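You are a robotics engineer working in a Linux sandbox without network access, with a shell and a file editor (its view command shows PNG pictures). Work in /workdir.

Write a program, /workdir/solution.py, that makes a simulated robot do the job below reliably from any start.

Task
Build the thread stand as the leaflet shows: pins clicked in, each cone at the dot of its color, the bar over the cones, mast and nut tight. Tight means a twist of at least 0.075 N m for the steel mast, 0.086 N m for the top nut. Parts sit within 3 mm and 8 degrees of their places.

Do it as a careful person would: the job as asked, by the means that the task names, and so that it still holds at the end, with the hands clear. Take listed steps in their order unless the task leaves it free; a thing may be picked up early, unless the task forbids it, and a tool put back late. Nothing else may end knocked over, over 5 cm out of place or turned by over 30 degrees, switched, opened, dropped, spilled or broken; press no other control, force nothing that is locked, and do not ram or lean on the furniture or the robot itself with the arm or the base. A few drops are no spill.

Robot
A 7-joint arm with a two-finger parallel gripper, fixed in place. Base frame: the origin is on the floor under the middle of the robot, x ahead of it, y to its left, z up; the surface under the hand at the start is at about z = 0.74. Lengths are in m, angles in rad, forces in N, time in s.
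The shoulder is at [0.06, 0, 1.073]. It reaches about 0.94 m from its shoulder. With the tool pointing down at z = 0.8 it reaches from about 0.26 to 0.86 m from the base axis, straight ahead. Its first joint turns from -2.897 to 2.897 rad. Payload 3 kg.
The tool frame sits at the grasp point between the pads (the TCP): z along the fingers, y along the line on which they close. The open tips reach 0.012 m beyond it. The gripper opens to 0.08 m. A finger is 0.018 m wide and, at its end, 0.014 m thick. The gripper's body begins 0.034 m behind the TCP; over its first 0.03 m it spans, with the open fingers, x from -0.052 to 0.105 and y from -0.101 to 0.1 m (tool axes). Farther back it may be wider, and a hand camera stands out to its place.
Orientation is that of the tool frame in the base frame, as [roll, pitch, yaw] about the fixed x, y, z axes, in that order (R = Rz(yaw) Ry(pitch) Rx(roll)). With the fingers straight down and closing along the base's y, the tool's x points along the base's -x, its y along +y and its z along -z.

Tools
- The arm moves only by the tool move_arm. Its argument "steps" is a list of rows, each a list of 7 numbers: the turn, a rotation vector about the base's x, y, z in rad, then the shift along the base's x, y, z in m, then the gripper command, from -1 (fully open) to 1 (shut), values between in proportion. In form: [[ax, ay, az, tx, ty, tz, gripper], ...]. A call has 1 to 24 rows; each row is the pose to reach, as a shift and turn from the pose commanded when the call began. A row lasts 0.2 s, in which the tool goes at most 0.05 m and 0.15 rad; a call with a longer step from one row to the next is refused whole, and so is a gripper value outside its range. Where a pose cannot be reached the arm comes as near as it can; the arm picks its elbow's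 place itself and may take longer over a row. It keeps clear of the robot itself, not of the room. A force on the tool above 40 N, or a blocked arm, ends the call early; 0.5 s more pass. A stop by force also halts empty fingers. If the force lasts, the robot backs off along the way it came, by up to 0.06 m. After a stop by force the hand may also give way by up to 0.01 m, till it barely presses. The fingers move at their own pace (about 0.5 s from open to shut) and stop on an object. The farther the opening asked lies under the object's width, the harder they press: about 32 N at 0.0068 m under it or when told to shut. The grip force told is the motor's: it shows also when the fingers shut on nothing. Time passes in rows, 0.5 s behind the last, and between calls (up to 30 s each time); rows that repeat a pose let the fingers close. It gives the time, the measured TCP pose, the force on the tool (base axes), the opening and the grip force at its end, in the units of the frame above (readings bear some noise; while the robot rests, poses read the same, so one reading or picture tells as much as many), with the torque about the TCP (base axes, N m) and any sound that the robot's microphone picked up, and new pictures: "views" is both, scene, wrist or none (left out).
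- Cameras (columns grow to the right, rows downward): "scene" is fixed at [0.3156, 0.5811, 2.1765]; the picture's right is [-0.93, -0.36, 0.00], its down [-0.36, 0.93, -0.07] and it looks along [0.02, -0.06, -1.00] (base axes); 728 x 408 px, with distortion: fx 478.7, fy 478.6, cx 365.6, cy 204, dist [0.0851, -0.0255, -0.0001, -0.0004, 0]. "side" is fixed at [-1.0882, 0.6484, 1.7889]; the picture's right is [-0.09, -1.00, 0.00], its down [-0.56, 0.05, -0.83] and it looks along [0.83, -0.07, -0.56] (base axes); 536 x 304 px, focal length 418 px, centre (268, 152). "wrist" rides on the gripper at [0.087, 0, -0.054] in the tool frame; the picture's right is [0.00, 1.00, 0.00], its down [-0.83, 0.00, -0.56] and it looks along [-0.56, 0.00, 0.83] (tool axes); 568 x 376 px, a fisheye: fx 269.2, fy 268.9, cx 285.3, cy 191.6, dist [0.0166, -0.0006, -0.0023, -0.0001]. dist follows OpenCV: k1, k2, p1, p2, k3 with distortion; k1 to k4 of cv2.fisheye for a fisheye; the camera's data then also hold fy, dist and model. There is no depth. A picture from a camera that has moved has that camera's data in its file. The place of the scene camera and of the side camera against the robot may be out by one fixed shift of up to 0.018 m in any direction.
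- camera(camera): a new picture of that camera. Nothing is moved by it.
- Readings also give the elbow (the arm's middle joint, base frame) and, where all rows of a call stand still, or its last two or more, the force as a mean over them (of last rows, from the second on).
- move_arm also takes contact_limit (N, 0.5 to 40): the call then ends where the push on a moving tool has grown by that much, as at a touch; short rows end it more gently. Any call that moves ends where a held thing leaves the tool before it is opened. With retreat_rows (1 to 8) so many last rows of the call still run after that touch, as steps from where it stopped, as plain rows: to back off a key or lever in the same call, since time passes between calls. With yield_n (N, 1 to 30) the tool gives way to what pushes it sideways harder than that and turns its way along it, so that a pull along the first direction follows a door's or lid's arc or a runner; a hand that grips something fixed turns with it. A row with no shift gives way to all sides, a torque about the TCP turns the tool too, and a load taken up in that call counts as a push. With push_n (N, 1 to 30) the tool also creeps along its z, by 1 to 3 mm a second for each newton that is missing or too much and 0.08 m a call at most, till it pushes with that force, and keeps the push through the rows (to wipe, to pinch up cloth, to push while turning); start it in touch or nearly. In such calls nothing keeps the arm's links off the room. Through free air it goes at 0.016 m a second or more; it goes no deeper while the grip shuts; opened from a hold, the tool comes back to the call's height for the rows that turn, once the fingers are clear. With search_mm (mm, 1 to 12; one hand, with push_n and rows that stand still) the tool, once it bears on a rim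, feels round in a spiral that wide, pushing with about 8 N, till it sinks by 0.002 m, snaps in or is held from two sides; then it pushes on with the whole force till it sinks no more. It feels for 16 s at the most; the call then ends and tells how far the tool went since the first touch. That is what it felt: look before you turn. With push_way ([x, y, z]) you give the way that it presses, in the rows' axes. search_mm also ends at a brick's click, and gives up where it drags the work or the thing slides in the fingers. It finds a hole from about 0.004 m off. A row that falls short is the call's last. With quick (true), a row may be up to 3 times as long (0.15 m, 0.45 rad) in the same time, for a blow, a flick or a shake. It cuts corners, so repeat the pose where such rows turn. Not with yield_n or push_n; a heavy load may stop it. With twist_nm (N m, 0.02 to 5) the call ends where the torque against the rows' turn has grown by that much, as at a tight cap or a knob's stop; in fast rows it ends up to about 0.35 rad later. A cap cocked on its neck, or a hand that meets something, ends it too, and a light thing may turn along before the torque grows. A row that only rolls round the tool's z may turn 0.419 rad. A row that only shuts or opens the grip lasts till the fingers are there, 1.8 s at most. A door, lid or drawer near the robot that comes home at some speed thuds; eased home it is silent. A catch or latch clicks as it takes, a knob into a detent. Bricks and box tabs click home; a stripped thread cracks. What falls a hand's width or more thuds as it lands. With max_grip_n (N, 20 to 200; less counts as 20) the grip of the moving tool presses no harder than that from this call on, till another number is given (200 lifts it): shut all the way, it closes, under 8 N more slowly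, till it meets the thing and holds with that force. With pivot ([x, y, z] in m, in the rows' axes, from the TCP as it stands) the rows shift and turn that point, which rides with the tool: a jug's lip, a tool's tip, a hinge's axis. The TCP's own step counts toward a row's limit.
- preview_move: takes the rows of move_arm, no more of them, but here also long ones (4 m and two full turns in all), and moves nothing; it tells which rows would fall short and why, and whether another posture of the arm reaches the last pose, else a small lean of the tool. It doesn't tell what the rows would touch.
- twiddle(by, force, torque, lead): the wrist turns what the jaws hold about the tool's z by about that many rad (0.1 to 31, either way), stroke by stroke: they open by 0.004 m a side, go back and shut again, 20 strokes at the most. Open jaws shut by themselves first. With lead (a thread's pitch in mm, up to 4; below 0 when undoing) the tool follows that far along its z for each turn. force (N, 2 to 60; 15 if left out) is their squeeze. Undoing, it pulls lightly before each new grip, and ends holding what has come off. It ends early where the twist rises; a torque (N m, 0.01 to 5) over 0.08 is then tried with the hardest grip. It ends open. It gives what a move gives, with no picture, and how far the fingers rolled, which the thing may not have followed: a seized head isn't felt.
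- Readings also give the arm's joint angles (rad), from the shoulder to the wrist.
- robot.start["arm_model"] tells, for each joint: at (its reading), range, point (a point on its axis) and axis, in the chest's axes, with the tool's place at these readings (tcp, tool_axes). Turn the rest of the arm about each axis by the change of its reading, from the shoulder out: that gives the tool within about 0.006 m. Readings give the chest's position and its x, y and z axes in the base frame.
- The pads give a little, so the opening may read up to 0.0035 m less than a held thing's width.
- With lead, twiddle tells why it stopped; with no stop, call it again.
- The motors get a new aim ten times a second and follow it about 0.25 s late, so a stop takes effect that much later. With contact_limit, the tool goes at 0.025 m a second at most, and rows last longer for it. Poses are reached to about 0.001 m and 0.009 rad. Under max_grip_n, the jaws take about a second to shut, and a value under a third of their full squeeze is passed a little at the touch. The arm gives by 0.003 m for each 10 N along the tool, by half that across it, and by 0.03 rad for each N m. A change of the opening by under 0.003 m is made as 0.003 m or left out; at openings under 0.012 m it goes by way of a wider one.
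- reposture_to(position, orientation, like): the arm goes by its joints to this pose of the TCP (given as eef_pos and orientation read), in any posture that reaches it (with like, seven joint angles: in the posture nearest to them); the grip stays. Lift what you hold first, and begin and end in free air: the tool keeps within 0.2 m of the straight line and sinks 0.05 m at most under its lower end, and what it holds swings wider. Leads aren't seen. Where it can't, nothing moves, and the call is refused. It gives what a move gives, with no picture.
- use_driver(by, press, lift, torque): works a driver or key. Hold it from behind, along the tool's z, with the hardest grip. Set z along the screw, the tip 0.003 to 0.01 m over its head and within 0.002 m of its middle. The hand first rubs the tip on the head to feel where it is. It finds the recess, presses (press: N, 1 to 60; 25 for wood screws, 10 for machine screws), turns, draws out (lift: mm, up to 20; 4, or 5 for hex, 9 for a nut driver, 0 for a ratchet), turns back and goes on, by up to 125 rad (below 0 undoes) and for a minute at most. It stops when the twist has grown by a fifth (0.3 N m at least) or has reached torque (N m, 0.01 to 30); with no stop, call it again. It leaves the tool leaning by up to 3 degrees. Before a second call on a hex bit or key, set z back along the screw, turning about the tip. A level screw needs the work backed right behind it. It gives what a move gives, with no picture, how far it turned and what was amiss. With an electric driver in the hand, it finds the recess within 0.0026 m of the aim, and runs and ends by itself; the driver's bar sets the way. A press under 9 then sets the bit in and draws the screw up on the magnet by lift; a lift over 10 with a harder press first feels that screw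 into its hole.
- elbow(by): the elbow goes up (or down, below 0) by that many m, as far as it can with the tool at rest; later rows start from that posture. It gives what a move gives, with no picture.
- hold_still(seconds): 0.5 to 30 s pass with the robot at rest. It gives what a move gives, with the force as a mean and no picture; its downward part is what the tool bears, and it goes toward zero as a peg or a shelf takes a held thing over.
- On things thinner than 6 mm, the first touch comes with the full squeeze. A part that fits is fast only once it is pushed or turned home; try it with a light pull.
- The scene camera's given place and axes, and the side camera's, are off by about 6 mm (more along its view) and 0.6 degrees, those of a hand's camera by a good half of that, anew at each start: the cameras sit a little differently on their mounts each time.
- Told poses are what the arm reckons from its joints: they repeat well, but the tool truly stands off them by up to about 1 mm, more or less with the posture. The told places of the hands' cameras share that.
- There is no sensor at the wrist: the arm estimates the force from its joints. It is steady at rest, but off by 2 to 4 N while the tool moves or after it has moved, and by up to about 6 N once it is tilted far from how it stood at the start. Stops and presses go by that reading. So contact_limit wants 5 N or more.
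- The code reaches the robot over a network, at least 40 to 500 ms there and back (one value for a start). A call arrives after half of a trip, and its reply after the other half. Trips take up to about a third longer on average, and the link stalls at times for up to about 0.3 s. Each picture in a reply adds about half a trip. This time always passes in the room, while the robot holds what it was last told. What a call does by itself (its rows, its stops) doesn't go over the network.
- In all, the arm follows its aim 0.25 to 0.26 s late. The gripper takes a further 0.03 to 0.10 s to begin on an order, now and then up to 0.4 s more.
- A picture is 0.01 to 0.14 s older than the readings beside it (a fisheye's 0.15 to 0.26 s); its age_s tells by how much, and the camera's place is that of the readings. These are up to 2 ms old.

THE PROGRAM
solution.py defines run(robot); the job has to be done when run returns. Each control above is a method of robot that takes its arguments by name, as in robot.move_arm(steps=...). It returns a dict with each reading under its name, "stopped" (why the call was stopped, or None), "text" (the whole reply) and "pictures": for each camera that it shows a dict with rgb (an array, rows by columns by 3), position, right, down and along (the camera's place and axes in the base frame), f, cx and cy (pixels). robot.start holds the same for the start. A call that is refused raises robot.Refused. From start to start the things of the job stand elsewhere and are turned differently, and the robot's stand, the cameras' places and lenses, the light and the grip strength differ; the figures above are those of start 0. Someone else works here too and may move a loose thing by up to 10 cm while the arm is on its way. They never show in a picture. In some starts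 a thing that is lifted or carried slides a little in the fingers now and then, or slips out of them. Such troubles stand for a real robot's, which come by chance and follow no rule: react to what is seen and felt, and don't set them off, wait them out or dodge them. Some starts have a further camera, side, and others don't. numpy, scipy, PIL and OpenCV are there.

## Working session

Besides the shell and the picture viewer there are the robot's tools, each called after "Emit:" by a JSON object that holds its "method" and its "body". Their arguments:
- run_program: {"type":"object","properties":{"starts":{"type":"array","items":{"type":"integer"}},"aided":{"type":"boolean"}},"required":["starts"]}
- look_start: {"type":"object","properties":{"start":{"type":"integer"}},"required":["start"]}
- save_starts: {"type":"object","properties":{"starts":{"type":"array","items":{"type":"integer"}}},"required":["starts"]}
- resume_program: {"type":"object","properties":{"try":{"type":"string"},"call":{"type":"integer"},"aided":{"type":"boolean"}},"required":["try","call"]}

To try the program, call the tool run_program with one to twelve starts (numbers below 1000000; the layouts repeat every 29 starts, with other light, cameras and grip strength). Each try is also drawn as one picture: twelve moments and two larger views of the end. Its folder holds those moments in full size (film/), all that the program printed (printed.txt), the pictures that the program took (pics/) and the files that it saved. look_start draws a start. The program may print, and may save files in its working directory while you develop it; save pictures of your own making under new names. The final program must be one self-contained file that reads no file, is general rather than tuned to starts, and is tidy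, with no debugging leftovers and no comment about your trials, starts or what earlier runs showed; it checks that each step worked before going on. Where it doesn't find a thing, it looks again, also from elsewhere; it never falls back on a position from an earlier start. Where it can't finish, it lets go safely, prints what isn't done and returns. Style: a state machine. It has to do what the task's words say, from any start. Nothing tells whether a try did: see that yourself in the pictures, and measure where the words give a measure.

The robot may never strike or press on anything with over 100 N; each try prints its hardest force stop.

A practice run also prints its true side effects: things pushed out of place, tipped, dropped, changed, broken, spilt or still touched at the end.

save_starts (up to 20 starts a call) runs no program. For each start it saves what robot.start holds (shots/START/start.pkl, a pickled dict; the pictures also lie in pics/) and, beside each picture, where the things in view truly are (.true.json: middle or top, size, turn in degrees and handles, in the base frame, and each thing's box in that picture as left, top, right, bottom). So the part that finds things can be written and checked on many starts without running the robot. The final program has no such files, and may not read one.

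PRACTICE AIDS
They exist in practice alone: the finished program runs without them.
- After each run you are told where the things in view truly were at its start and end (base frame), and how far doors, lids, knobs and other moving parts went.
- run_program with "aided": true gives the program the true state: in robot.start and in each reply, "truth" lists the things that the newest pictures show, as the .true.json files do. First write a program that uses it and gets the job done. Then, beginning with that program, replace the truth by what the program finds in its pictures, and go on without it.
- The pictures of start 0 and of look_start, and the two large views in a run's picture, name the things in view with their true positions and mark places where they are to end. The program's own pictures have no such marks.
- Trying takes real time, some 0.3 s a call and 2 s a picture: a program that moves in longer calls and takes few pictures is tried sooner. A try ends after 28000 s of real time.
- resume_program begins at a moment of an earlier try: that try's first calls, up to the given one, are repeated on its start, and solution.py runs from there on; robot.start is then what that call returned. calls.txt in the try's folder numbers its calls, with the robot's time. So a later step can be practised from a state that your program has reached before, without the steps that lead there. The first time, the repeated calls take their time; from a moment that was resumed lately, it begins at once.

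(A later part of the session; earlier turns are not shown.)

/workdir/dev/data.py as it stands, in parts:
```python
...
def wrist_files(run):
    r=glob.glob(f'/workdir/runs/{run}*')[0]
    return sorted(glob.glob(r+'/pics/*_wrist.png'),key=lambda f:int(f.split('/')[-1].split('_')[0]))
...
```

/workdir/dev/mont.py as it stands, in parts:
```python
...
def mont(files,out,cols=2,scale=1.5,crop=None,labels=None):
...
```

Emit:
{"method": "run_program", "body": {"starts": [400,401,402,403,404,405,406,407,408,409]}}

```text
start 400: the program ran to its end; ended at 3236 s after 842 calls; force stops 0; side effects: none; picture: runs/059_start400/film.png
truly, at the start (base frame, m): thread stand base middle [0.533, 0.32, 0.754], turned -46.0 degrees; felt pad middle [0.242, 0.585, 0.744], turned 54.0 degrees; cone holder middle [0.378, 0.333, 0.756], turned -125.0 degrees; yellow thread cone middle [0.865, 0.033, 0.796], turned 28.0 degrees; felt pad middle [0.295, 0.481, 0.744], turned -57.0 degrees; cone holder middle [0.657, 0.401, 0.756], turned 28.0 degrees; green thread cone middle [0.706, 0.09, 0.796], turned -25.0 degrees; felt pad middle [0.167, 0.509, 0.744], turned -71.0 degrees; cone holder middle [0.64, -0.085, 0.756], turned 135.0 degrees; red thread cone middle [0.611, 0.047, 0.796], turned 145.0 degrees; felt pad middle [0.251, 0.416, 0.744], turned -46.0 degrees; cone holder middle [0.527, 0.18, 0.756], turned 134.0 degrees; blue thread cone middle [0.737, 0.315, 0.796], turned -169.0 degrees; thread guide bar middle [0.343, 0.247, 0.745], turned 135.0 degrees; spool pin middle [0.426, 0.525, 0.788], turned -59.0 degrees; spool pin middle [0.404, 0.561, 0.788], turned -59.0 degrees
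truly, at the end (base frame, m): thread stand base middle [0.533, 0.32, 0.754], turned -46.0 degrees; felt pad middle [0.571, 0.28, 0.758], turned 138.0 degrees; cone holder middle [0.378, 0.333, 0.756], turned -125.0 degrees; yellow thread cone middle [0.865, 0.033, 0.796], turned 28.0 degrees; felt pad middle [0.495, 0.36, 0.758], turned -23.0 degrees; cone holder middle [0.657, 0.401, 0.756], turned 28.0 degrees; green thread cone middle [0.706, 0.09, 0.796], turned -25.0 degrees; felt pad middle [0.447, 0.411, 0.758], turned -88.0 degrees; cone holder middle [0.64, -0.085, 0.756], turned 135.0 degrees; red thread cone middle [0.611, 0.047, 0.796], turned 145.0 degrees; felt pad middle [0.593, 0.257, 0.764], turned -116.0 degrees; cone holder middle [0.527, 0.18, 0.756], turned 134.0 degrees; blue thread cone middle [0.737, 0.315, 0.796], turned -169.0 degrees; thread guide bar middle [0.343, 0.247, 0.745], turned 135.0 degrees; spool pin middle [0.571, 0.28, 0.787], turned 16.0 degrees; spool pin middle [0.447, 0.411, 0.787], turned -75.0 degrees
pick: the pin slipped out of the fingers
carry: the pad has slid in the fingers
carry: the pad slipped out of the fingers
choose: no pad is to be seen
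choose: no pad is to be seen
choose: no pad is to be seen
choose: no pad is to be seen
choose: no pad is to be seen
choose: no pad is to be seen
choose: no pad is to be seen
choose: no pad is to be seen
choose: no pad is to be seen
choose: no pad is to be seen
choose: no pad is to be seen
Not done: 1 x pad, 4 x holder, 4 x cone, 1 x bar, 1 x nut

start 401: the program ran to its end; ended at 1531 s after 544 calls; force stops 0; side effects: none; picture: runs/059_start401/film.png
truly, at the start (base frame, m): thread stand base middle [0.573, 0.238, 0.754], turned -43.0 degrees; felt pad middle [0.338, 0.276, 0.744], turned -58.0 degrees; cone holder middle [0.459, 0.037, 0.756], turned -54.0 degrees; yellow thread cone middle [0.904, -0.07, 0.796], turned -172.0 degrees; felt pad middle [0.285, 0.396, 0.744], turned -55.0 degrees; cone holder middle [0.373, 0.49, 0.756], turned -164.0 degrees; green thread cone middle [0.737, 0.046, 0.796], turned -58.0 degrees; felt pad middle [0.616, 0.371, 0.744], turned 40.0 degrees; cone holder middle [0.444, 0.411, 0.756], turned 168.0 degrees; red thread cone middle [0.671, -0.004, 0.796], turned 143.0 degrees; felt pad middle [0.196, 0.513, 0.744], turned 62.0 degrees; cone holder middle [0.801, 0.128, 0.756], turned 62.0 degrees; blue thread cone middle [0.767, 0.208, 0.796], turned -32.0 degrees; thread guide bar middle [0.46, 0.13, 0.745], turned -39.0 degrees; spool pin middle [0.45, 0.516, 0.788], turned -44.0 degrees; spool pin middle [0.419, 0.546, 0.788], turned -44.0 degrees
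truly, at the end (base frame, m): thread stand base middle [0.573, 0.238, 0.754], turned -43.0 degrees; felt pad middle [0.613, 0.2, 0.758], turned 168.0 degrees; cone holder middle [0.664, 0.152, 0.778], turned -127.0 degrees; yellow thread cone middle [0.481, 0.325, 0.818], turned 175.0 degrees; felt pad middle [0.482, 0.324, 0.758], turned -70.0 degrees; cone holder middle [0.532, 0.276, 0.778], turned -127.0 degrees; green thread cone middle [0.532, 0.276, 0.818], turned -2.0 degrees; felt pad middle [0.664, 0.152, 0.758], turned -30.0 degrees; cone holder middle [0.613, 0.2, 0.778], turned 34.0 degrees; red thread cone middle [0.613, 0.201, 0.818], turned 50.0 degrees; felt pad middle [0.533, 0.276, 0.758], turned 52.0 degrees; cone holder middle [0.482, 0.324, 0.778], turned 70.0 degrees; blue thread cone middle [0.664, 0.152, 0.818], turned -76.0 degrees; thread guide bar middle [0.573, 0.238, 0.964], turned 137.0 degrees; steel mast middle [0.573, 0.238, 0.866], turned -85.0 degrees; top nut middle [0.573, 0.238, 0.978], turned 36.0 degrees
The stand is built.

start 402: the program ran to its end; ended at 1508 s after 543 calls; force stops 0; side effects: none; picture: runs/059_start402/film.png
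truly, at the start (base frame, m): thread stand base middle [0.631, 0.51, 0.754], turned -46.0 degrees; felt pad middle [0.593, 0.375, 0.744], turned -88.0 degrees; cone holder middle [0.343, 0.652, 0.756], turned 72.0 degrees; yellow thread cone middle [0.815, 0.141, 0.796], turned 4.0 degrees; felt pad middle [0.137, 0.696, 0.744], turned -103.0 degrees; cone holder middle [0.652, 0.275, 0.756], turned -96.0 degrees; green thread cone middle [0.781, 0.256, 0.796], turned -117.0 degrees; felt pad middle [0.202, 0.616, 0.744], turned 52.0 degrees; cone holder middle [0.204, 0.454, 0.756], turned -108.0 degrees; red thread cone middle [0.595, 0.123, 0.796], turned -147.0 degrees; felt pad middle [0.293, 0.562, 0.744], turned 100.0 degrees; cone holder middle [0.457, 0.491, 0.756], turned -101.0 degrees; blue thread cone middle [0.823, 0.345, 0.796], turned 150.0 degrees; thread guide bar middle [0.375, 0.371, 0.745], turned 109.0 degrees; spool pin middle [0.471, 0.669, 0.788], turned -39.0 degrees; spool pin middle [0.438, 0.696, 0.788], turned -39.0 degrees
truly, at the end (base frame, m): thread stand base middle [0.631, 0.51, 0.754], turned -46.0 degrees; felt pad middle [0.544, 0.6, 0.758], turned -64.0 degrees; cone holder middle [0.718, 0.42, 0.778], turned -4.0 degrees; yellow thread cone middle [0.545, 0.599, 0.818], turned 28.0 degrees; felt pad middle [0.718, 0.42, 0.758], turned 152.0 degrees; cone holder middle [0.544, 0.6, 0.778], turned -42.0 degrees; green thread cone middle [0.594, 0.55, 0.818], turned -43.0 degrees; felt pad middle [0.669, 0.47, 0.758], turned -4.0 degrees; cone holder middle [0.593, 0.549, 0.778], turned -31.0 degrees; red thread cone middle [0.669, 0.469, 0.818], turned -172.0 degrees; felt pad middle [0.593, 0.549, 0.758], turned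 175.0 degrees; cone holder middle [0.669, 0.47, 0.778], turned -139.0 degrees; blue thread cone middle [0.718, 0.418, 0.818], turned -116.0 degrees; thread guide bar middle [0.631, 0.509, 0.964], turned 136.0 degrees; spool pin middle [0.593, 0.549, 0.787], turned -165.0 degrees; spool pin middle [0.544, 0.6, 0.787], turned -52.0 degrees
The stand is built.

start 403: the program ran to its end; ended at 2799 s after 929 calls; force stops 0; side effects: none; picture: runs/059_start403/film.png
truly, at the start (base frame, m): thread stand base middle [0.488, 0.276, 0.754], turned -45.0 degrees; felt pad middle [0.195, 0.316, 0.744], turned -35.0 degrees; cone holder middle [0.618, 0.286, 0.756], turned -131.0 degrees; yellow thread cone middle [0.713, -0.026, 0.796], turned -10.0 degrees; felt pad middle [0.234, 0.727, 0.744], turned 102.0 degrees; cone holder middle [0.664, 0.25, 0.756], turned 146.0 degrees; green thread cone middle [0.637, 0.07, 0.796], turned -30.0 degrees; felt pad middle [0.321, 0.423, 0.744], turned -53.0 degrees; cone holder middle [0.485, 0.12, 0.756], turned -167.0 degrees; red thread cone middle [0.535, -0.022, 0.796], turned 14.0 degrees; felt pad middle [0.201, 0.502, 0.744], turned -50.0 degrees; cone holder middle [0.379, 0.208, 0.756], turned -173.0 degrees; blue thread cone middle [0.709, 0.153, 0.796], turned -103.0 degrees; thread guide bar middle [0.344, 0.163, 0.745], turned -43.0 degrees; spool pin middle [0.439, 0.555, 0.788], turned -41.0 degrees; spool pin middle [0.407, 0.582, 0.788], turned -41.0 degrees
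truly, at the end (base frame, m): thread stand base middle [0.488, 0.276, 0.754], turned -45.0 degrees; felt pad middle [0.576, 0.188, 0.758], turned 150.0 degrees; cone holder middle [0.577, 0.187, 0.778], turned 143.0 degrees; yellow thread cone middle [0.399, 0.364, 0.818], turned 65.0 degrees; felt pad middle [0.399, 0.364, 0.758], turned -144.0 degrees; cone holder middle [0.399, 0.364, 0.778], turned -28.0 degrees; green thread cone middle [0.449, 0.315, 0.818], turned -5.0 degrees; felt pad middle [0.528, 0.237, 0.758], turned -169.0 degrees; cone holder middle [0.527, 0.236, 0.778], turned -74.0 degrees; red thread cone middle [0.528, 0.237, 0.818], turned -2.0 degrees; felt pad middle [0.449, 0.315, 0.758], turned -44.0 degrees; cone holder middle [0.449, 0.315, 0.778], turned -98.0 degrees; blue thread cone middle [0.577, 0.187, 0.818], turned -108.0 degrees; thread guide bar middle [0.488, 0.276, 0.964], turned 136.0 degrees; spool pin middle [0.576, 0.187, 0.787], turned 176.0 degrees; spool pin middle [0.449, 0.314, 0.787], turned -52.0 degrees
fit: the pad slipped out of the fingers
fit: the pad slipped out of the fingers
The stand is built.

start 404: the program ran to its end; ended at 1923 s after 628 calls; force stops 0; side effects: none; picture: runs/059_start404/film.png
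truly, at the start (base frame, m): thread stand base middle [0.514, 0.387, 0.754], turned 136.0 degrees; felt pad middle [0.269, 0.459, 0.744], turned -144.0 degrees; cone holder middle [0.541, 0.593, 0.756], turned -73.0 degrees; yellow thread cone middle [0.918, 0.165, 0.796], turned -111.0 degrees; felt pad middle [0.16, 0.609, 0.744], turned -161.0 degrees; cone holder middle [0.56, 0.507, 0.756], turned 96.0 degrees; green thread cone middle [0.752, 0.227, 0.796], turned -133.0 degrees; felt pad middle [0.504, 0.727, 0.744], turned 64.0 degrees; cone holder middle [0.615, 0.111, 0.756], turned -114.0 degrees; red thread cone middle [0.645, 0.195, 0.796], turned 172.0 degrees; felt pad middle [0.279, 0.568, 0.744], turned -146.0 degrees; cone holder middle [0.656, 0.511, 0.756], turned -165.0 degrees; blue thread cone middle [0.768, 0.41, 0.796], turned -38.0 degrees; thread guide bar middle [0.435, 0.302, 0.745], turned -44.0 degrees; spool pin middle [0.402, 0.587, 0.788], turned -63.0 degrees; spool pin middle [0.383, 0.624, 0.788], turned -63.0 degrees
truly, at the end (base frame, m): thread stand base middle [0.514, 0.387, 0.754], turned 136.0 degrees; felt pad middle [0.474, 0.425, 0.758], turned -69.0 degrees; cone holder middle [0.424, 0.474, 0.778], turned -16.0 degrees; yellow thread cone middle [0.605, 0.3, 0.818], turned 16.0 degrees; felt pad middle [0.553, 0.35, 0.758], turned 80.0 degrees; cone holder middle [0.604, 0.301, 0.778], turned -77.0 degrees; green thread cone middle [0.554, 0.349, 0.818], turned -87.0 degrees; felt pad middle [0.604, 0.3, 0.758], turned 103.0 degrees; cone holder middle [0.474, 0.425, 0.778], turned 121.0 degrees; red thread cone middle [0.473, 0.426, 0.818], turned -167.0 degrees; felt pad middle [0.423, 0.474, 0.758],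 turned -99.0 degrees; cone holder middle [0.554, 0.35, 0.778], turned -129.0 degrees; blue thread cone middle [0.424, 0.475, 0.818], turned -92.0 degrees; thread guide bar middle [0.514, 0.388, 0.964], turned 132.0 degrees; spool pin middle [0.474, 0.425, 0.787], turned 68.0 degrees; steel mast middle [0.514, 0.387, 0.866], turned -95.0 degrees
carry: the holder slipped out of the fingers
The stand is built.

start 405: the program ran to its end; ended at 1534 s after 532 calls; force stops 0; side effects: none; picture: runs/059_start405/film.png
truly, at the start (base frame, m): thread stand base middle [0.35, 0.54, 0.754], turned 0.0 degrees; felt pad middle [0.412, 0.435, 0.744], turned 177.0 degrees; cone holder middle [0.258, 0.716, 0.756], turned 120.0 degrees; yellow thread cone middle [0.808, 0.476, 0.796], turned 147.0 degrees; felt pad middle [0.044, 0.383, 0.744], turned -16.0 degrees; cone holder middle [0.28, 0.43, 0.756], turned -169.0 degrees; green thread cone middle [0.668, 0.517, 0.796], turned 30.0 degrees; felt pad middle [0.137, 0.417, 0.744], turned -81.0 degrees; cone holder middle [0.362, 0.643, 0.756], turned 174.0 degrees; red thread cone middle [0.576, 0.413, 0.796], turned -3.0 degrees; felt pad middle [-0.086, 0.559, 0.744], turned -72.0 degrees; cone holder middle [0.626, 0.341, 0.756], turned 38.0 degrees; blue thread cone middle [0.454, 0.676, 0.796], turned 141.0 degrees; thread guide bar middle [0.378, 0.372, 0.745], turned -3.0 degrees; spool pin middle [0.172, 0.708, 0.788], turned -5.0 degrees; spool pin middle [0.13, 0.712, 0.788], turned -5.0 degrees
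truly, at the end (base frame, m): thread stand base middle [0.35, 0.54, 0.754], turned 0.0 degrees; felt pad middle [0.295, 0.54, 0.758], turned -122.0 degrees; cone holder middle [0.475, 0.54, 0.778], turned 150.0 degrees; yellow thread cone middle [0.226, 0.541, 0.818], turned 127.0 degrees; felt pad middle [0.475, 0.54, 0.758], turned 165.0 degrees; cone holder middle [0.295, 0.54, 0.778], turned -110.0 degrees; green thread cone middle [0.296, 0.541, 0.818], turned -20.0 degrees; felt pad middle [0.406, 0.54, 0.758], turned 170.0 degrees; cone holder middle [0.405, 0.541, 0.778], turned 71.0 degrees; red thread cone middle [0.406, 0.541, 0.818], turned 6.0 degrees; felt pad middle [0.225, 0.541, 0.758], turned -60.0 degrees; cone holder middle [0.225, 0.541, 0.778], turned -42.0 degrees; blue thread cone middle [0.475, 0.541, 0.818], turned -179.0 degrees; thread guide bar middle [0.351, 0.54, 0.964], turned 0.0 degrees; spool pin middle [0.225, 0.54, 0.787], turned -37.0 degrees; spool pin middle [0.475, 0.54, 0.787], turned -144.0 degrees
The stand is built.

start 406: the program ran to its end; ended at 1750 s after 559 calls; force stops 0; side effects: none; picture: runs/059_start406/film.png
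truly, at the start (base frame, m): thread stand base middle [0.347, 0.417, 0.754], turned -45.0 degrees; felt pad middle [-0.074, 0.639, 0.744], turned -48.0 degrees; cone holder middle [0.05, 0.542, 0.756], turned 140.0 degrees; yellow thread cone middle [0.559, 0.147, 0.796], turned 98.0 degrees; felt pad middle [0.181, 0.844, 0.744], turned 111.0 degrees; cone holder middle [0.204, 0.412, 0.756], turned 162.0 degrees; green thread cone middle [0.536, 0.288, 0.796], turned 7.0 degrees; felt pad middle [0.383, 0.526, 0.744], turned -90.0 degrees; cone holder middle [0.526, 0.39, 0.756], turned 87.0 degrees; red thread cone middle [0.434, 0.167, 0.796], turned -24.0 degrees; felt pad middle [0.114, 0.495, 0.744], turned 24.0 degrees; cone holder middle [0.384, 0.24, 0.756], turned 45.0 degrees; blue thread cone middle [0.707, 0.393, 0.796], turned 124.0 degrees; thread guide bar middle [0.197, 0.297, 0.745], turned 128.0 degrees; spool pin middle [0.218, 0.592, 0.788], turned -60.0 degrees; spool pin middle [0.197, 0.628, 0.788], turned -60.0 degrees
truly, at the end (base frame, m): thread stand base middle [0.347, 0.417, 0.754], turned -45.0 degrees; felt pad middle [0.386, 0.378, 0.758], turned 177.0 degrees; cone holder middle [0.386, 0.378, 0.778], turned 15.0 degrees; yellow thread cone middle [0.257, 0.505, 0.818], turned -177.0 degrees; felt pad middle [0.308, 0.456, 0.758], turned 130.0 degrees; cone holder middle [0.258, 0.506, 0.778], turned -133.0 degrees; green thread cone middle [0.309, 0.456, 0.818], turned -7.0 degrees; felt pad middle [0.258, 0.506, 0.758], turned -65.0 degrees; cone holder middle [0.308, 0.456, 0.778], turned 130.0 degrees; red thread cone middle [0.386, 0.378, 0.818], turned -129.0 degrees; felt pad middle [0.435, 0.329, 0.758], turned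 -41.0 degrees; cone holder middle [0.435, 0.329, 0.778], turned 59.0 degrees; blue thread cone middle [0.436, 0.329, 0.818], turned 69.0 degrees; thread guide bar middle [0.347, 0.417, 0.964], turned 132.0 degrees; spool pin middle [0.308, 0.456, 0.787], turned 69.0 degrees; spool pin middle [0.258, 0.505, 0.787], turned -66.0 degrees
The stand is built.

start 407: the program ran to its end; ended at 1650 s after 540 calls; force stops 0; side effects: none; picture: runs/059_start407/film.png
truly, at the start (base frame, m): thread stand base middle [0.57, 0.273, 0.754], turned -49.0 degrees; felt pad middle [0.381, 0.274, 0.744], turned 172.0 degrees; cone holder middle [0.502, 0.178, 0.756], turned 24.0 degrees; yellow thread cone middle [0.833, -0.083, 0.796], turned -52.0 degrees; felt pad middle [0.336, 0.463, 0.744], turned 100.0 degrees; cone holder middle [0.858, 0.263, 0.756], turned 122.0 degrees; green thread cone middle [0.651, 0.037, 0.796], turned 96.0 degrees; felt pad middle [0.256, 0.413, 0.744], turned 163.0 degrees; cone holder middle [0.679, 0.366, 0.756], turned 168.0 degrees; red thread cone middle [0.573, 0.094, 0.796], turned -20.0 degrees; felt pad middle [0.137, 0.569, 0.744], turned 80.0 degrees; cone holder middle [0.571, 0.432, 0.756], turned -95.0 degrees; blue thread cone middle [0.764, 0.099, 0.796], turned -66.0 degrees; thread guide bar middle [0.382, 0.176, 0.745], turned -43.0 degrees; spool pin middle [0.459, 0.503, 0.788], turned -61.0 degrees; spool pin middle [0.439, 0.539, 0.788], turned -61.0 degrees
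truly, at the end (base frame, m): thread stand base middle [0.57, 0.273, 0.754], turned -49.0 degrees; felt pad middle [0.488, 0.366, 0.758], turned -167.0 degrees; cone holder middle [0.534, 0.315, 0.778], turned 47.0 degrees; yellow thread cone middle [0.488, 0.365, 0.818], turned 10.0 degrees; felt pad middle [0.534, 0.314, 0.758], turned 141.0 degrees; cone holder middle [0.487, 0.367, 0.778], turned -17.0 degrees; green thread cone middle [0.534, 0.314, 0.818], turned -173.0 degrees; felt pad middle [0.653, 0.179, 0.758], turned 46.0 degrees; cone holder middle [0.653, 0.179, 0.778], turned 70.0 degrees; red thread cone middle [0.607, 0.233, 0.818], turned -59.0 degrees; felt pad middle [0.606, 0.231, 0.758], turned -18.0 degrees; cone holder middle [0.607, 0.232, 0.778], turned 156.0 degrees; blue thread cone middle [0.653, 0.18, 0.818], turned -104.0 degrees; thread guide bar middle [0.57, 0.272, 0.964], turned 132.0 degrees; spool pin middle [0.487, 0.367, 0.787], turned -49.0 degrees; spool pin middle [0.534, 0.314, 0.787], turned -56.0 degrees
The stand is built.

start 408: the program ran to its end; ended at 1843 s after 613 calls; force stops 0; side effects: none; picture: runs/059_start408/film.png
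truly, at the start (base frame, m): thread stand base middle [0.547, 0.353, 0.754], turned -47.0 degrees; felt pad middle [0.243, 0.536, 0.744], turned -106.0 degrees; cone holder middle [0.558, 0.554, 0.756], turned -161.0 degrees; yellow thread cone middle [0.812, 0.039, 0.796], turned -148.0 degrees; felt pad middle [0.142, 0.591, 0.744], turned -143.0 degrees; cone holder middle [0.659, 0.39, 0.756], turned 114.0 degrees; green thread cone middle [0.72, 0.112, 0.796], turned -44.0 degrees; felt pad middle [0.284, 0.416, 0.744], turned 58.0 degrees; cone holder middle [0.35, 0.276, 0.756], turned 118.0 degrees; red thread cone middle [0.661, 0.061, 0.796], turned -32.0 degrees; felt pad middle [0.213, 0.706, 0.744], turned -158.0 degrees; cone holder middle [0.874, 0.271, 0.756], turned 75.0 degrees; blue thread cone middle [0.758, 0.196, 0.796], turned -95.0 degrees; thread guide bar middle [0.469, 0.272, 0.745], turned -50.0 degrees; spool pin middle [0.513, 0.632, 0.788], turned -37.0 degrees; spool pin middle [0.48, 0.658, 0.788], turned -37.0 degrees
truly, at the end (base frame, m): thread stand base middle [0.547, 0.353, 0.754], turned -47.0 degrees; felt pad middle [0.51, 0.393, 0.758], turned -33.0 degrees; cone holder middle [0.51, 0.394, 0.778], turned -158.0 degrees; yellow thread cone middle [0.461, 0.445, 0.818], turned -126.0 degrees; felt pad middle [0.462, 0.445, 0.758], turned -162.0 degrees; cone holder middle [0.631, 0.261, 0.778], turned 115.0 degrees; green thread cone middle [0.51, 0.393, 0.818], turned 18.0 degrees; felt pad middle [0.632, 0.261, 0.758], turned -78.0 degrees; cone holder middle [0.463, 0.445, 0.778], turned 120.0 degrees; red thread cone middle [0.586, 0.312, 0.818], turned -132.0 degrees; felt pad middle [0.584, 0.313, 0.758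], turned -175.0 degrees; cone holder middle [0.585, 0.313, 0.778], turned -124.0 degrees; blue thread cone middle [0.632, 0.262, 0.818], turned -103.0 degrees; thread guide bar middle [0.547, 0.353, 0.964], turned 131.0 degrees; spool pin middle [0.51, 0.393, 0.787], turned 95.0 degrees; spool pin middle [0.462, 0.445, 0.787], turned -64.0 degrees
The stand is built.

start 409: the program ran to its end; ended at 1528 s after 534 calls; force stops 1, the hardest at 40 N; side effects: none; picture: runs/059_start409/film.png
truly, at the start (base frame, m): thread stand base middle [0.347, 0.417, 0.754], turned -45.0 degrees; felt pad middle [-0.005, 0.517, 0.744], turned 145.0 degrees; cone holder middle [0.421, 0.562, 0.756], turned 132.0 degrees; yellow thread cone middle [0.546, 0.272, 0.796], turned -81.0 degrees; felt pad middle [0.103, 0.528, 0.744], turned -124.0 degrees; cone holder middle [0.273, 0.355, 0.756], turned 123.0 degrees; green thread cone middle [0.491, 0.205, 0.796], turned 43.0 degrees; felt pad middle [-0.094, 0.578, 0.744], turned 123.0 degrees; cone holder middle [0.442, 0.467, 0.756], turned -110.0 degrees; red thread cone middle [0.413, 0.136, 0.796], turned 165.0 degrees; felt pad middle [0.118, 0.711, 0.744], turned -74.0 degrees; cone holder middle [0.334, 0.565, 0.756], turned -137.0 degrees; blue thread cone middle [0.584, 0.361, 0.796], turned -141.0 degrees; thread guide bar middle [0.256, 0.305, 0.745], turned 133.0 degrees; spool pin middle [0.319, 0.657, 0.788], turned -41.0 degrees; spool pin middle [0.287, 0.685, 0.788], turned -41.0 degrees
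truly, at the end (base frame, m): thread stand base middle [0.347, 0.417, 0.754], turned -45.0 degrees; felt pad middle [0.435, 0.328, 0.758], turned 110.0 degrees; cone holder middle [0.386, 0.379, 0.778], turned 38.0 degrees; yellow thread cone middle [0.259, 0.506, 0.818], turned -7.0 degrees; felt pad middle [0.308, 0.456, 0.758], turned -38.0 degrees; cone holder middle [0.435, 0.329, 0.778], turned -172.0 degrees; green thread cone middle [0.308, 0.456, 0.818], turned 118.0 degrees; felt pad middle [0.385, 0.378, 0.758], turned -13.0 degrees; cone holder middle [0.307, 0.456, 0.778], turned -75.0 degrees; red thread cone middle [0.387, 0.38, 0.818], turned 80.0 degrees; felt pad middle [0.258, 0.506, 0.758], turned -168.0 degrees; cone holder middle [0.258, 0.506, 0.778], turned -122.0 degrees; blue thread cone middle [0.435, 0.33, 0.818], turned 154.0 degrees; thread guide bar middle [0.347, 0.417, 0.964], turned 134.0 degrees; spool pin middle [0.308, 0.456, 0.787], turned 86.0 degrees; spool pin middle [0.386, 0.378, 0.787], turned 27.0 degrees
The stand is built.
```

```bash
cd /workdir; ls runs/059_start409 runs/059_start409/film; head -5 runs/059_start409/calls.txt | cut -c1-300; grep -n -i "force\b\|above 40\|blocked" runs/059_start409/calls.txt | grep -v twiddle | cut -c1-400 | head; for s in 401 402 403 404 405 406 407 408 409; do echo $s; grep twiddle runs/059_start$s/calls.txt | cut -c1-260; done | head -40
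```

```text
runs/059_start409:
calls.txt
film
film.png
pics
printed.txt
solution.py

runs/059_start409/film:
00_0s.png
01_25s.png
02_65s.png
03_127s.png
04_158s.png
05_347s.png
06_442s.png
07_612s.png
08_759s.png
09_963s.png
10_1376s.png
11_1528s.png
1 1.0 s move_arm
2 3.5 s move_arm
3 6.2 s move_arm
4 9.0 s move_arm
5 11.7 s move_arm
401
52 191.9 s twiddle
56 239.3 s twiddle
60 266.3 s twiddle
516 1381.0 s twiddle
520 1423.4 s twiddle
524 1465.4 s twiddle
537 1519.6 s twiddle
402
52 198.9 s twiddle
56 238.7 s twiddle
60 271.7 s twiddle
515 1355.4 s twiddle
519 1397.2 s twiddle
523 1439.0 s twiddle
536 1494.7 s twiddle
403
56 207.3 s twiddle
60 247.9 s twiddle
64 276.1 s twiddle
901 2638.7 s twiddle
905 2690.5 s twiddle
909 2733.5 s twiddle
922 2788.6 s twiddle
404
51 196.9 s twiddle
55 245.7 s twiddle
59 274.3 s twiddle
600 1762.0 s twiddle
604 1812.7 s twiddle
608 1855.7 s twiddle
621 1910.9 s twiddle
405
49 183.5 s twiddle
53 232.0 s twiddle
57 259.2 s twiddle
504 1384.2 s twiddle
508 1426.4 s twiddle
512 1468.5 s twiddle
525 1522.6 s twiddle
```

View /workdir/runs/059_start409/film.png

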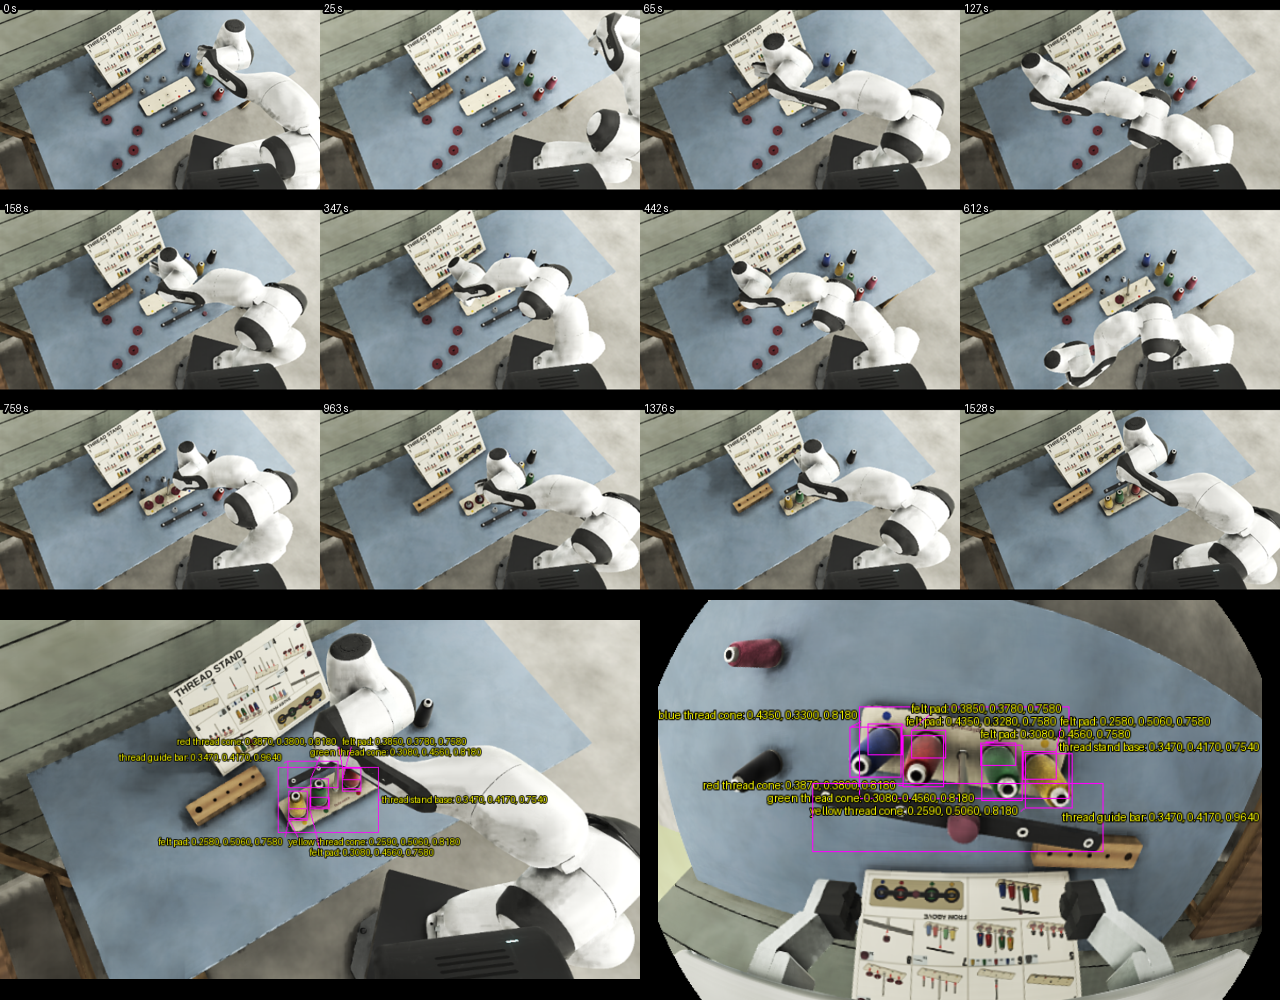

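```bash
cd /workdir && cat > /tmp/last.py <<'E'
import sys,glob; sys.path.insert(0,'/workdir/dev')
from data import *
R=sorted(glob.glob('/workdir/runs/%s_*'%sys.argv[1]))
mont([wrist_files(r.split('/')[-1])[-1] for r in R],'/workdir/v/b.png',4,0.75,None,labels=[r[-3:] for r in R])
E
python3 /tmp/last.py 059; ls runs/059_start400/pics/*_wrist.png | wc -l; grep -h "above 40\|40 N\|force limit" runs/04*/debug.txt runs/05*/debug.txt | cut -c1-200 | sort | uniq -c | head; sed -n 1,170p src/f_arm.py
```

```text
521
      1    !! 1671 move_arm None stopped in row 5: the force on the tool passed its limit at 40 N (the readings are from after the stop); the commanded pose is now the measured one
      1    !! 1725 move_arm None stopped in row 8: the force on the tool passed its limit at 40 N (the readings are from after the stop); the commanded pose is now the measured one
      1    !! 1777 move_arm None stopped in row 3: the force on the tool passed its limit at 40 N (the readings are from after the stop); the commanded pose is now the measured one
      1    !! 1838 move_arm None stopped in row 21: the force on the tool passed its limit at 40 N (the readings are from after the stop); the commanded pose is now the measured one
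      1 >>> c1671/p877 seek: stopped on the way (stopped in row 5: the force on the tool passed its limit at 40 N (the readings are from after the stop); the commanded pose is now the measured one)
      1 >>> c1725/p916 seek: stopped on the way (stopped in row 8: the force on the tool passed its limit at 40 N (the readings are from after the stop); the commanded pose is now the measured one)
      1 >>> c1777/p956 pick: stopped on the way (stopped in row 3: the force on the tool passed its limit at 40 N (the readings are from after the stop); the commanded pose is now the measured one)
      1 >>> c1838/p1000 seek: stopped on the way (stopped in row 21: the force on the tool passed its limit at 40 N (the readings are from after the stop); the commanded pose is now the measured one)

# ---------------------------------------------------------------- moving the arm

class Arm:
    """Moves the tool to absolute poses, by keeping track of the pose last commanded."""

    FELL_SHORT = "the arm fell short"

    def __init__(self, robot):
        self.robot = robot
        self.opening = 0.08
        self.sounds = ""
        self.read(robot.start)
        self.aim_at_reading()

    def read(self, reply):
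        self.reply = reply
        self.position = np.array(reply["eef_pos"], float)
        self.axes = Rotation.from_euler("xyz", reply["orientation"]).as_matrix()
        self.width = reply["gripper_width"]
        self.joints = np.array(reply["joint angles"], float)
        self.sounds += str(reply.get("heard") or "")

    def clicked(self):
        return "snap" in self.sounds or "click" in self.sounds

    def feels_grip(self):
        return self.reply["grasp_force"] > 0.8

    def aim_at_reading(self):
        self.aim, self.aim_axes = self.position, self.axes

    def astray(self):
        turn = Rotation.from_matrix(self.aim_axes @ self.axes.T).magnitude()
        return "out of reach" in self.reply["text"] or np.linalg.norm(self.aim - self.position) > 0.02 or turn > 0.08

    @property
    def pose(self):
        x, y, _ = self.axes.T
        yaw = np.arctan2(-y[0], y[1])
        return Pose(self.position, yaw, np.arctan2(-x[2], -x[:2] @ heading(yaw)))

    def spaced(self, frames, step):
        """The way from the present aim through the frames (position, axes), in rows of at most step."""
        path = [(self.aim, self.aim_axes)]
        for position, axes in frames:
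            start, start_axes = path[-1]
            turn = Rotation.from_matrix(axes @ start_axes.T).as_rotvec()
            count = max(1, int(np.ceil(max(np.linalg.norm(position - start) / step, np.linalg.norm(turn) / 0.14))))
            path += [(start + share * (position - start), Rotation.from_rotvec(share * turn).as_matrix() @ start_axes)
                     for share in np.arange(1, count + 1) / count]
        return path[1:]

    def run(self, frames, step=0.04, views="none", **options):
        """Goes through the frames. Returns why it stopped early, or None.

        The robot at times takes softly held felt for lost; the move goes on as long as the jaws still feel it.
        """
        path, stopped = self.spaced(frames, step), None
        for _ in range(60):
            part, path = path[:21], path[21:]
            rows = [[*Rotation.from_matrix(axes @ self.aim_axes.T).as_rotvec(), *(position - self.aim),
                     1 - self.opening / 0.04] for position, axes in part]
            reply = self.robot.move_arm(steps=np.array(rows).tolist(), views="none" if path else views, **options)
            self.read(reply)
            self.aim, self.aim_axes = part[-1]
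            stopped = reply["stopped"] or ("push_n" not in options and self.astray() and self.FELL_SHORT) or None
            if stopped == self.FELL_SHORT: DBG('   ** short', PIC(), (self.aim - self.position) * 1e3, Rotation.from_matrix(self.aim_axes @ self.axes.T).as_rotvec(), len(rows), reply['text'][:150].replace('\n', ' '))
            if stopped or "push_n" in options:
                self.aim_at_reading()
            lost_in_row = re.search(r"row (\d+).*left the tool", stopped or "")
            if lost_in_row and self.opening > 0 and self.feels_grip():
                path = self.spaced(part[min(int(lost_in_row[1]), len(part)) - 1:] + path, step)
            elif stopped or not path:
                break
        return stopped

    def line(self, position=None, axes=None, rest=0, **options):
        """Goes straight to a position and turns to the axes, then rests for so many rows."""
        frame = (self.aim if position is None else position, self.aim_axes if axes is None else axes)
        return self.run([frame] * (1 + rest), **options)

    def shift(self, dz, **options):
        """Goes up or down by dz."""
        return self.line(self.aim + dz * UP, **options)

    def withdraw(self):
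        """Lifts the open hand a little, which also lets go of any push that the arm still kept up."""
        self.shift(0.018, step=0.01, rest=2)
        self.aim_at_reading()

    def follow(self, legs, **options):
        """Follows a route's legs, with a short halt at each corner."""
        frames = []
        for leg in legs:
            last = frames[-1] if frames else (self.aim, self.aim_axes)
            if len(leg) > 1 or np.linalg.norm(leg[0].position - last[0]) > 0.002:
                poses = [leg[0], *leg[1:-1:2], leg[-1], leg[-1]]
                frames += [(pose.position, pose.axes) for pose in poses]
        goal = legs[-1][-1]
        return self.run(frames + [(goal.position, goal.axes)] * 2, **options)

    def set_jaws(self, opening, rest=2, **options):
        """Felt gives way in jerks, each of which ends the call, so the order is repeated till it is carried out."""
        self.opening = opening
        for _ in range(4):
            if not self.line(rest=rest, **options):
                break

    def steer(self, point, target, axes, heights, **options):
        """Lowers a point of the tool (in its frame) over the target, through the heights.

        The joints stick a little, so each step takes up what the readings show is still amiss. The force
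        estimate jumps at times, so a stop counts only when it comes again at the same step.
        """
        for index, z in enumerate(heights):
            gain = 1.0 if index == 0 else 0.8
            for _ in range(2):
                turn = Rotation.from_matrix(axes @ self.axes.T).as_rotvec() * (gain if index < 2 else 0.0)
                turned = Rotation.from_rotvec(turn).as_matrix()
                error = lift(target, z) - (self.position + turned @ self.axes @ point)
                stopped = self.line(self.aim + error * [gain, gain, 1.0], turned @ self.aim_axes,
                                    step=0.015, rest=1, **options)
                if not stopped:
                    break
                DBG('   ** steer', index, PIC(), self.reply['ft_force'], stopped[:90])
            if stopped:
                return stopped
        return None

    def turn_about(self, xy, angle, **options):
        """Swings the tool round the upright line through xy."""
        centre = lift(xy, 0.0)
        turns = Rotation.from_rotvec(np.outer(np.linspace(0, angle, int(abs(angle) / 0.12) + 2)[1:], UP)).as_matrix()
        return self.run([(centre + turn @ (self.aim - centre), turn @ self.aim_axes) for turn in turns], **options)

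    def twiddle(self, by, pitch):
        """Screws in what is between the jaws. Returns how far the fingers rolled, and the twist that ended it."""
        self.read(self.robot.twiddle(by=by, force=15, torque=TIGHT, lead=pitch))
        self.aim_at_reading()
        self.opening = self.width
        rolled, why = abs(self.reply["fingers rolled"]), self.reply["stopped"] or ""
        if "torque asked for" in why:
            return rolled, TIGHT
        slipped = re.search(r"at about ([\d.]+) N m", why)
        return rolled, float(slipped[1]) if slipped else 0.0

    def ease_wrist(self, least, most):
        """Turns the last joint back from the end of its range, where it would hold up the whole arm."""
        if not least + 0.1 < self.joints[6] < most - 0.1:
            back = np.clip(self.joints[6], least + 0.5, most - 0.5) - self.joints[6]
            self.line(axes=self.axes @ Rotation.from_euler("z", back).as_matrix())

    def raise_elbow(self):
        self.read(self.robot.elbow(by=0.3))

    def twisted(self):
        """Whether the upper arm has wound itself far from its plain posture."""
        return abs(self.joints[2]) > 1.05

    def straighten(self, pose):
        """Goes by the joints to a pose that faces away from the robot, in the plain posture."""
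        orientation = Rotation.from_matrix(pose.axes).as_euler("xyz")
        try:
            self.read(self.robot.reposture_to(position=pose.position.tolist(), orientation=orientation.tolist(),
                                              like=[float(pose.yaw), 0.2, 0.0, 1.6, 0.0, 1.3, 0.0]))
        except self.robot.Refused:
            DBG('   ** refused')
            self.raise_elbow()
        self.aim_at_reading()
```

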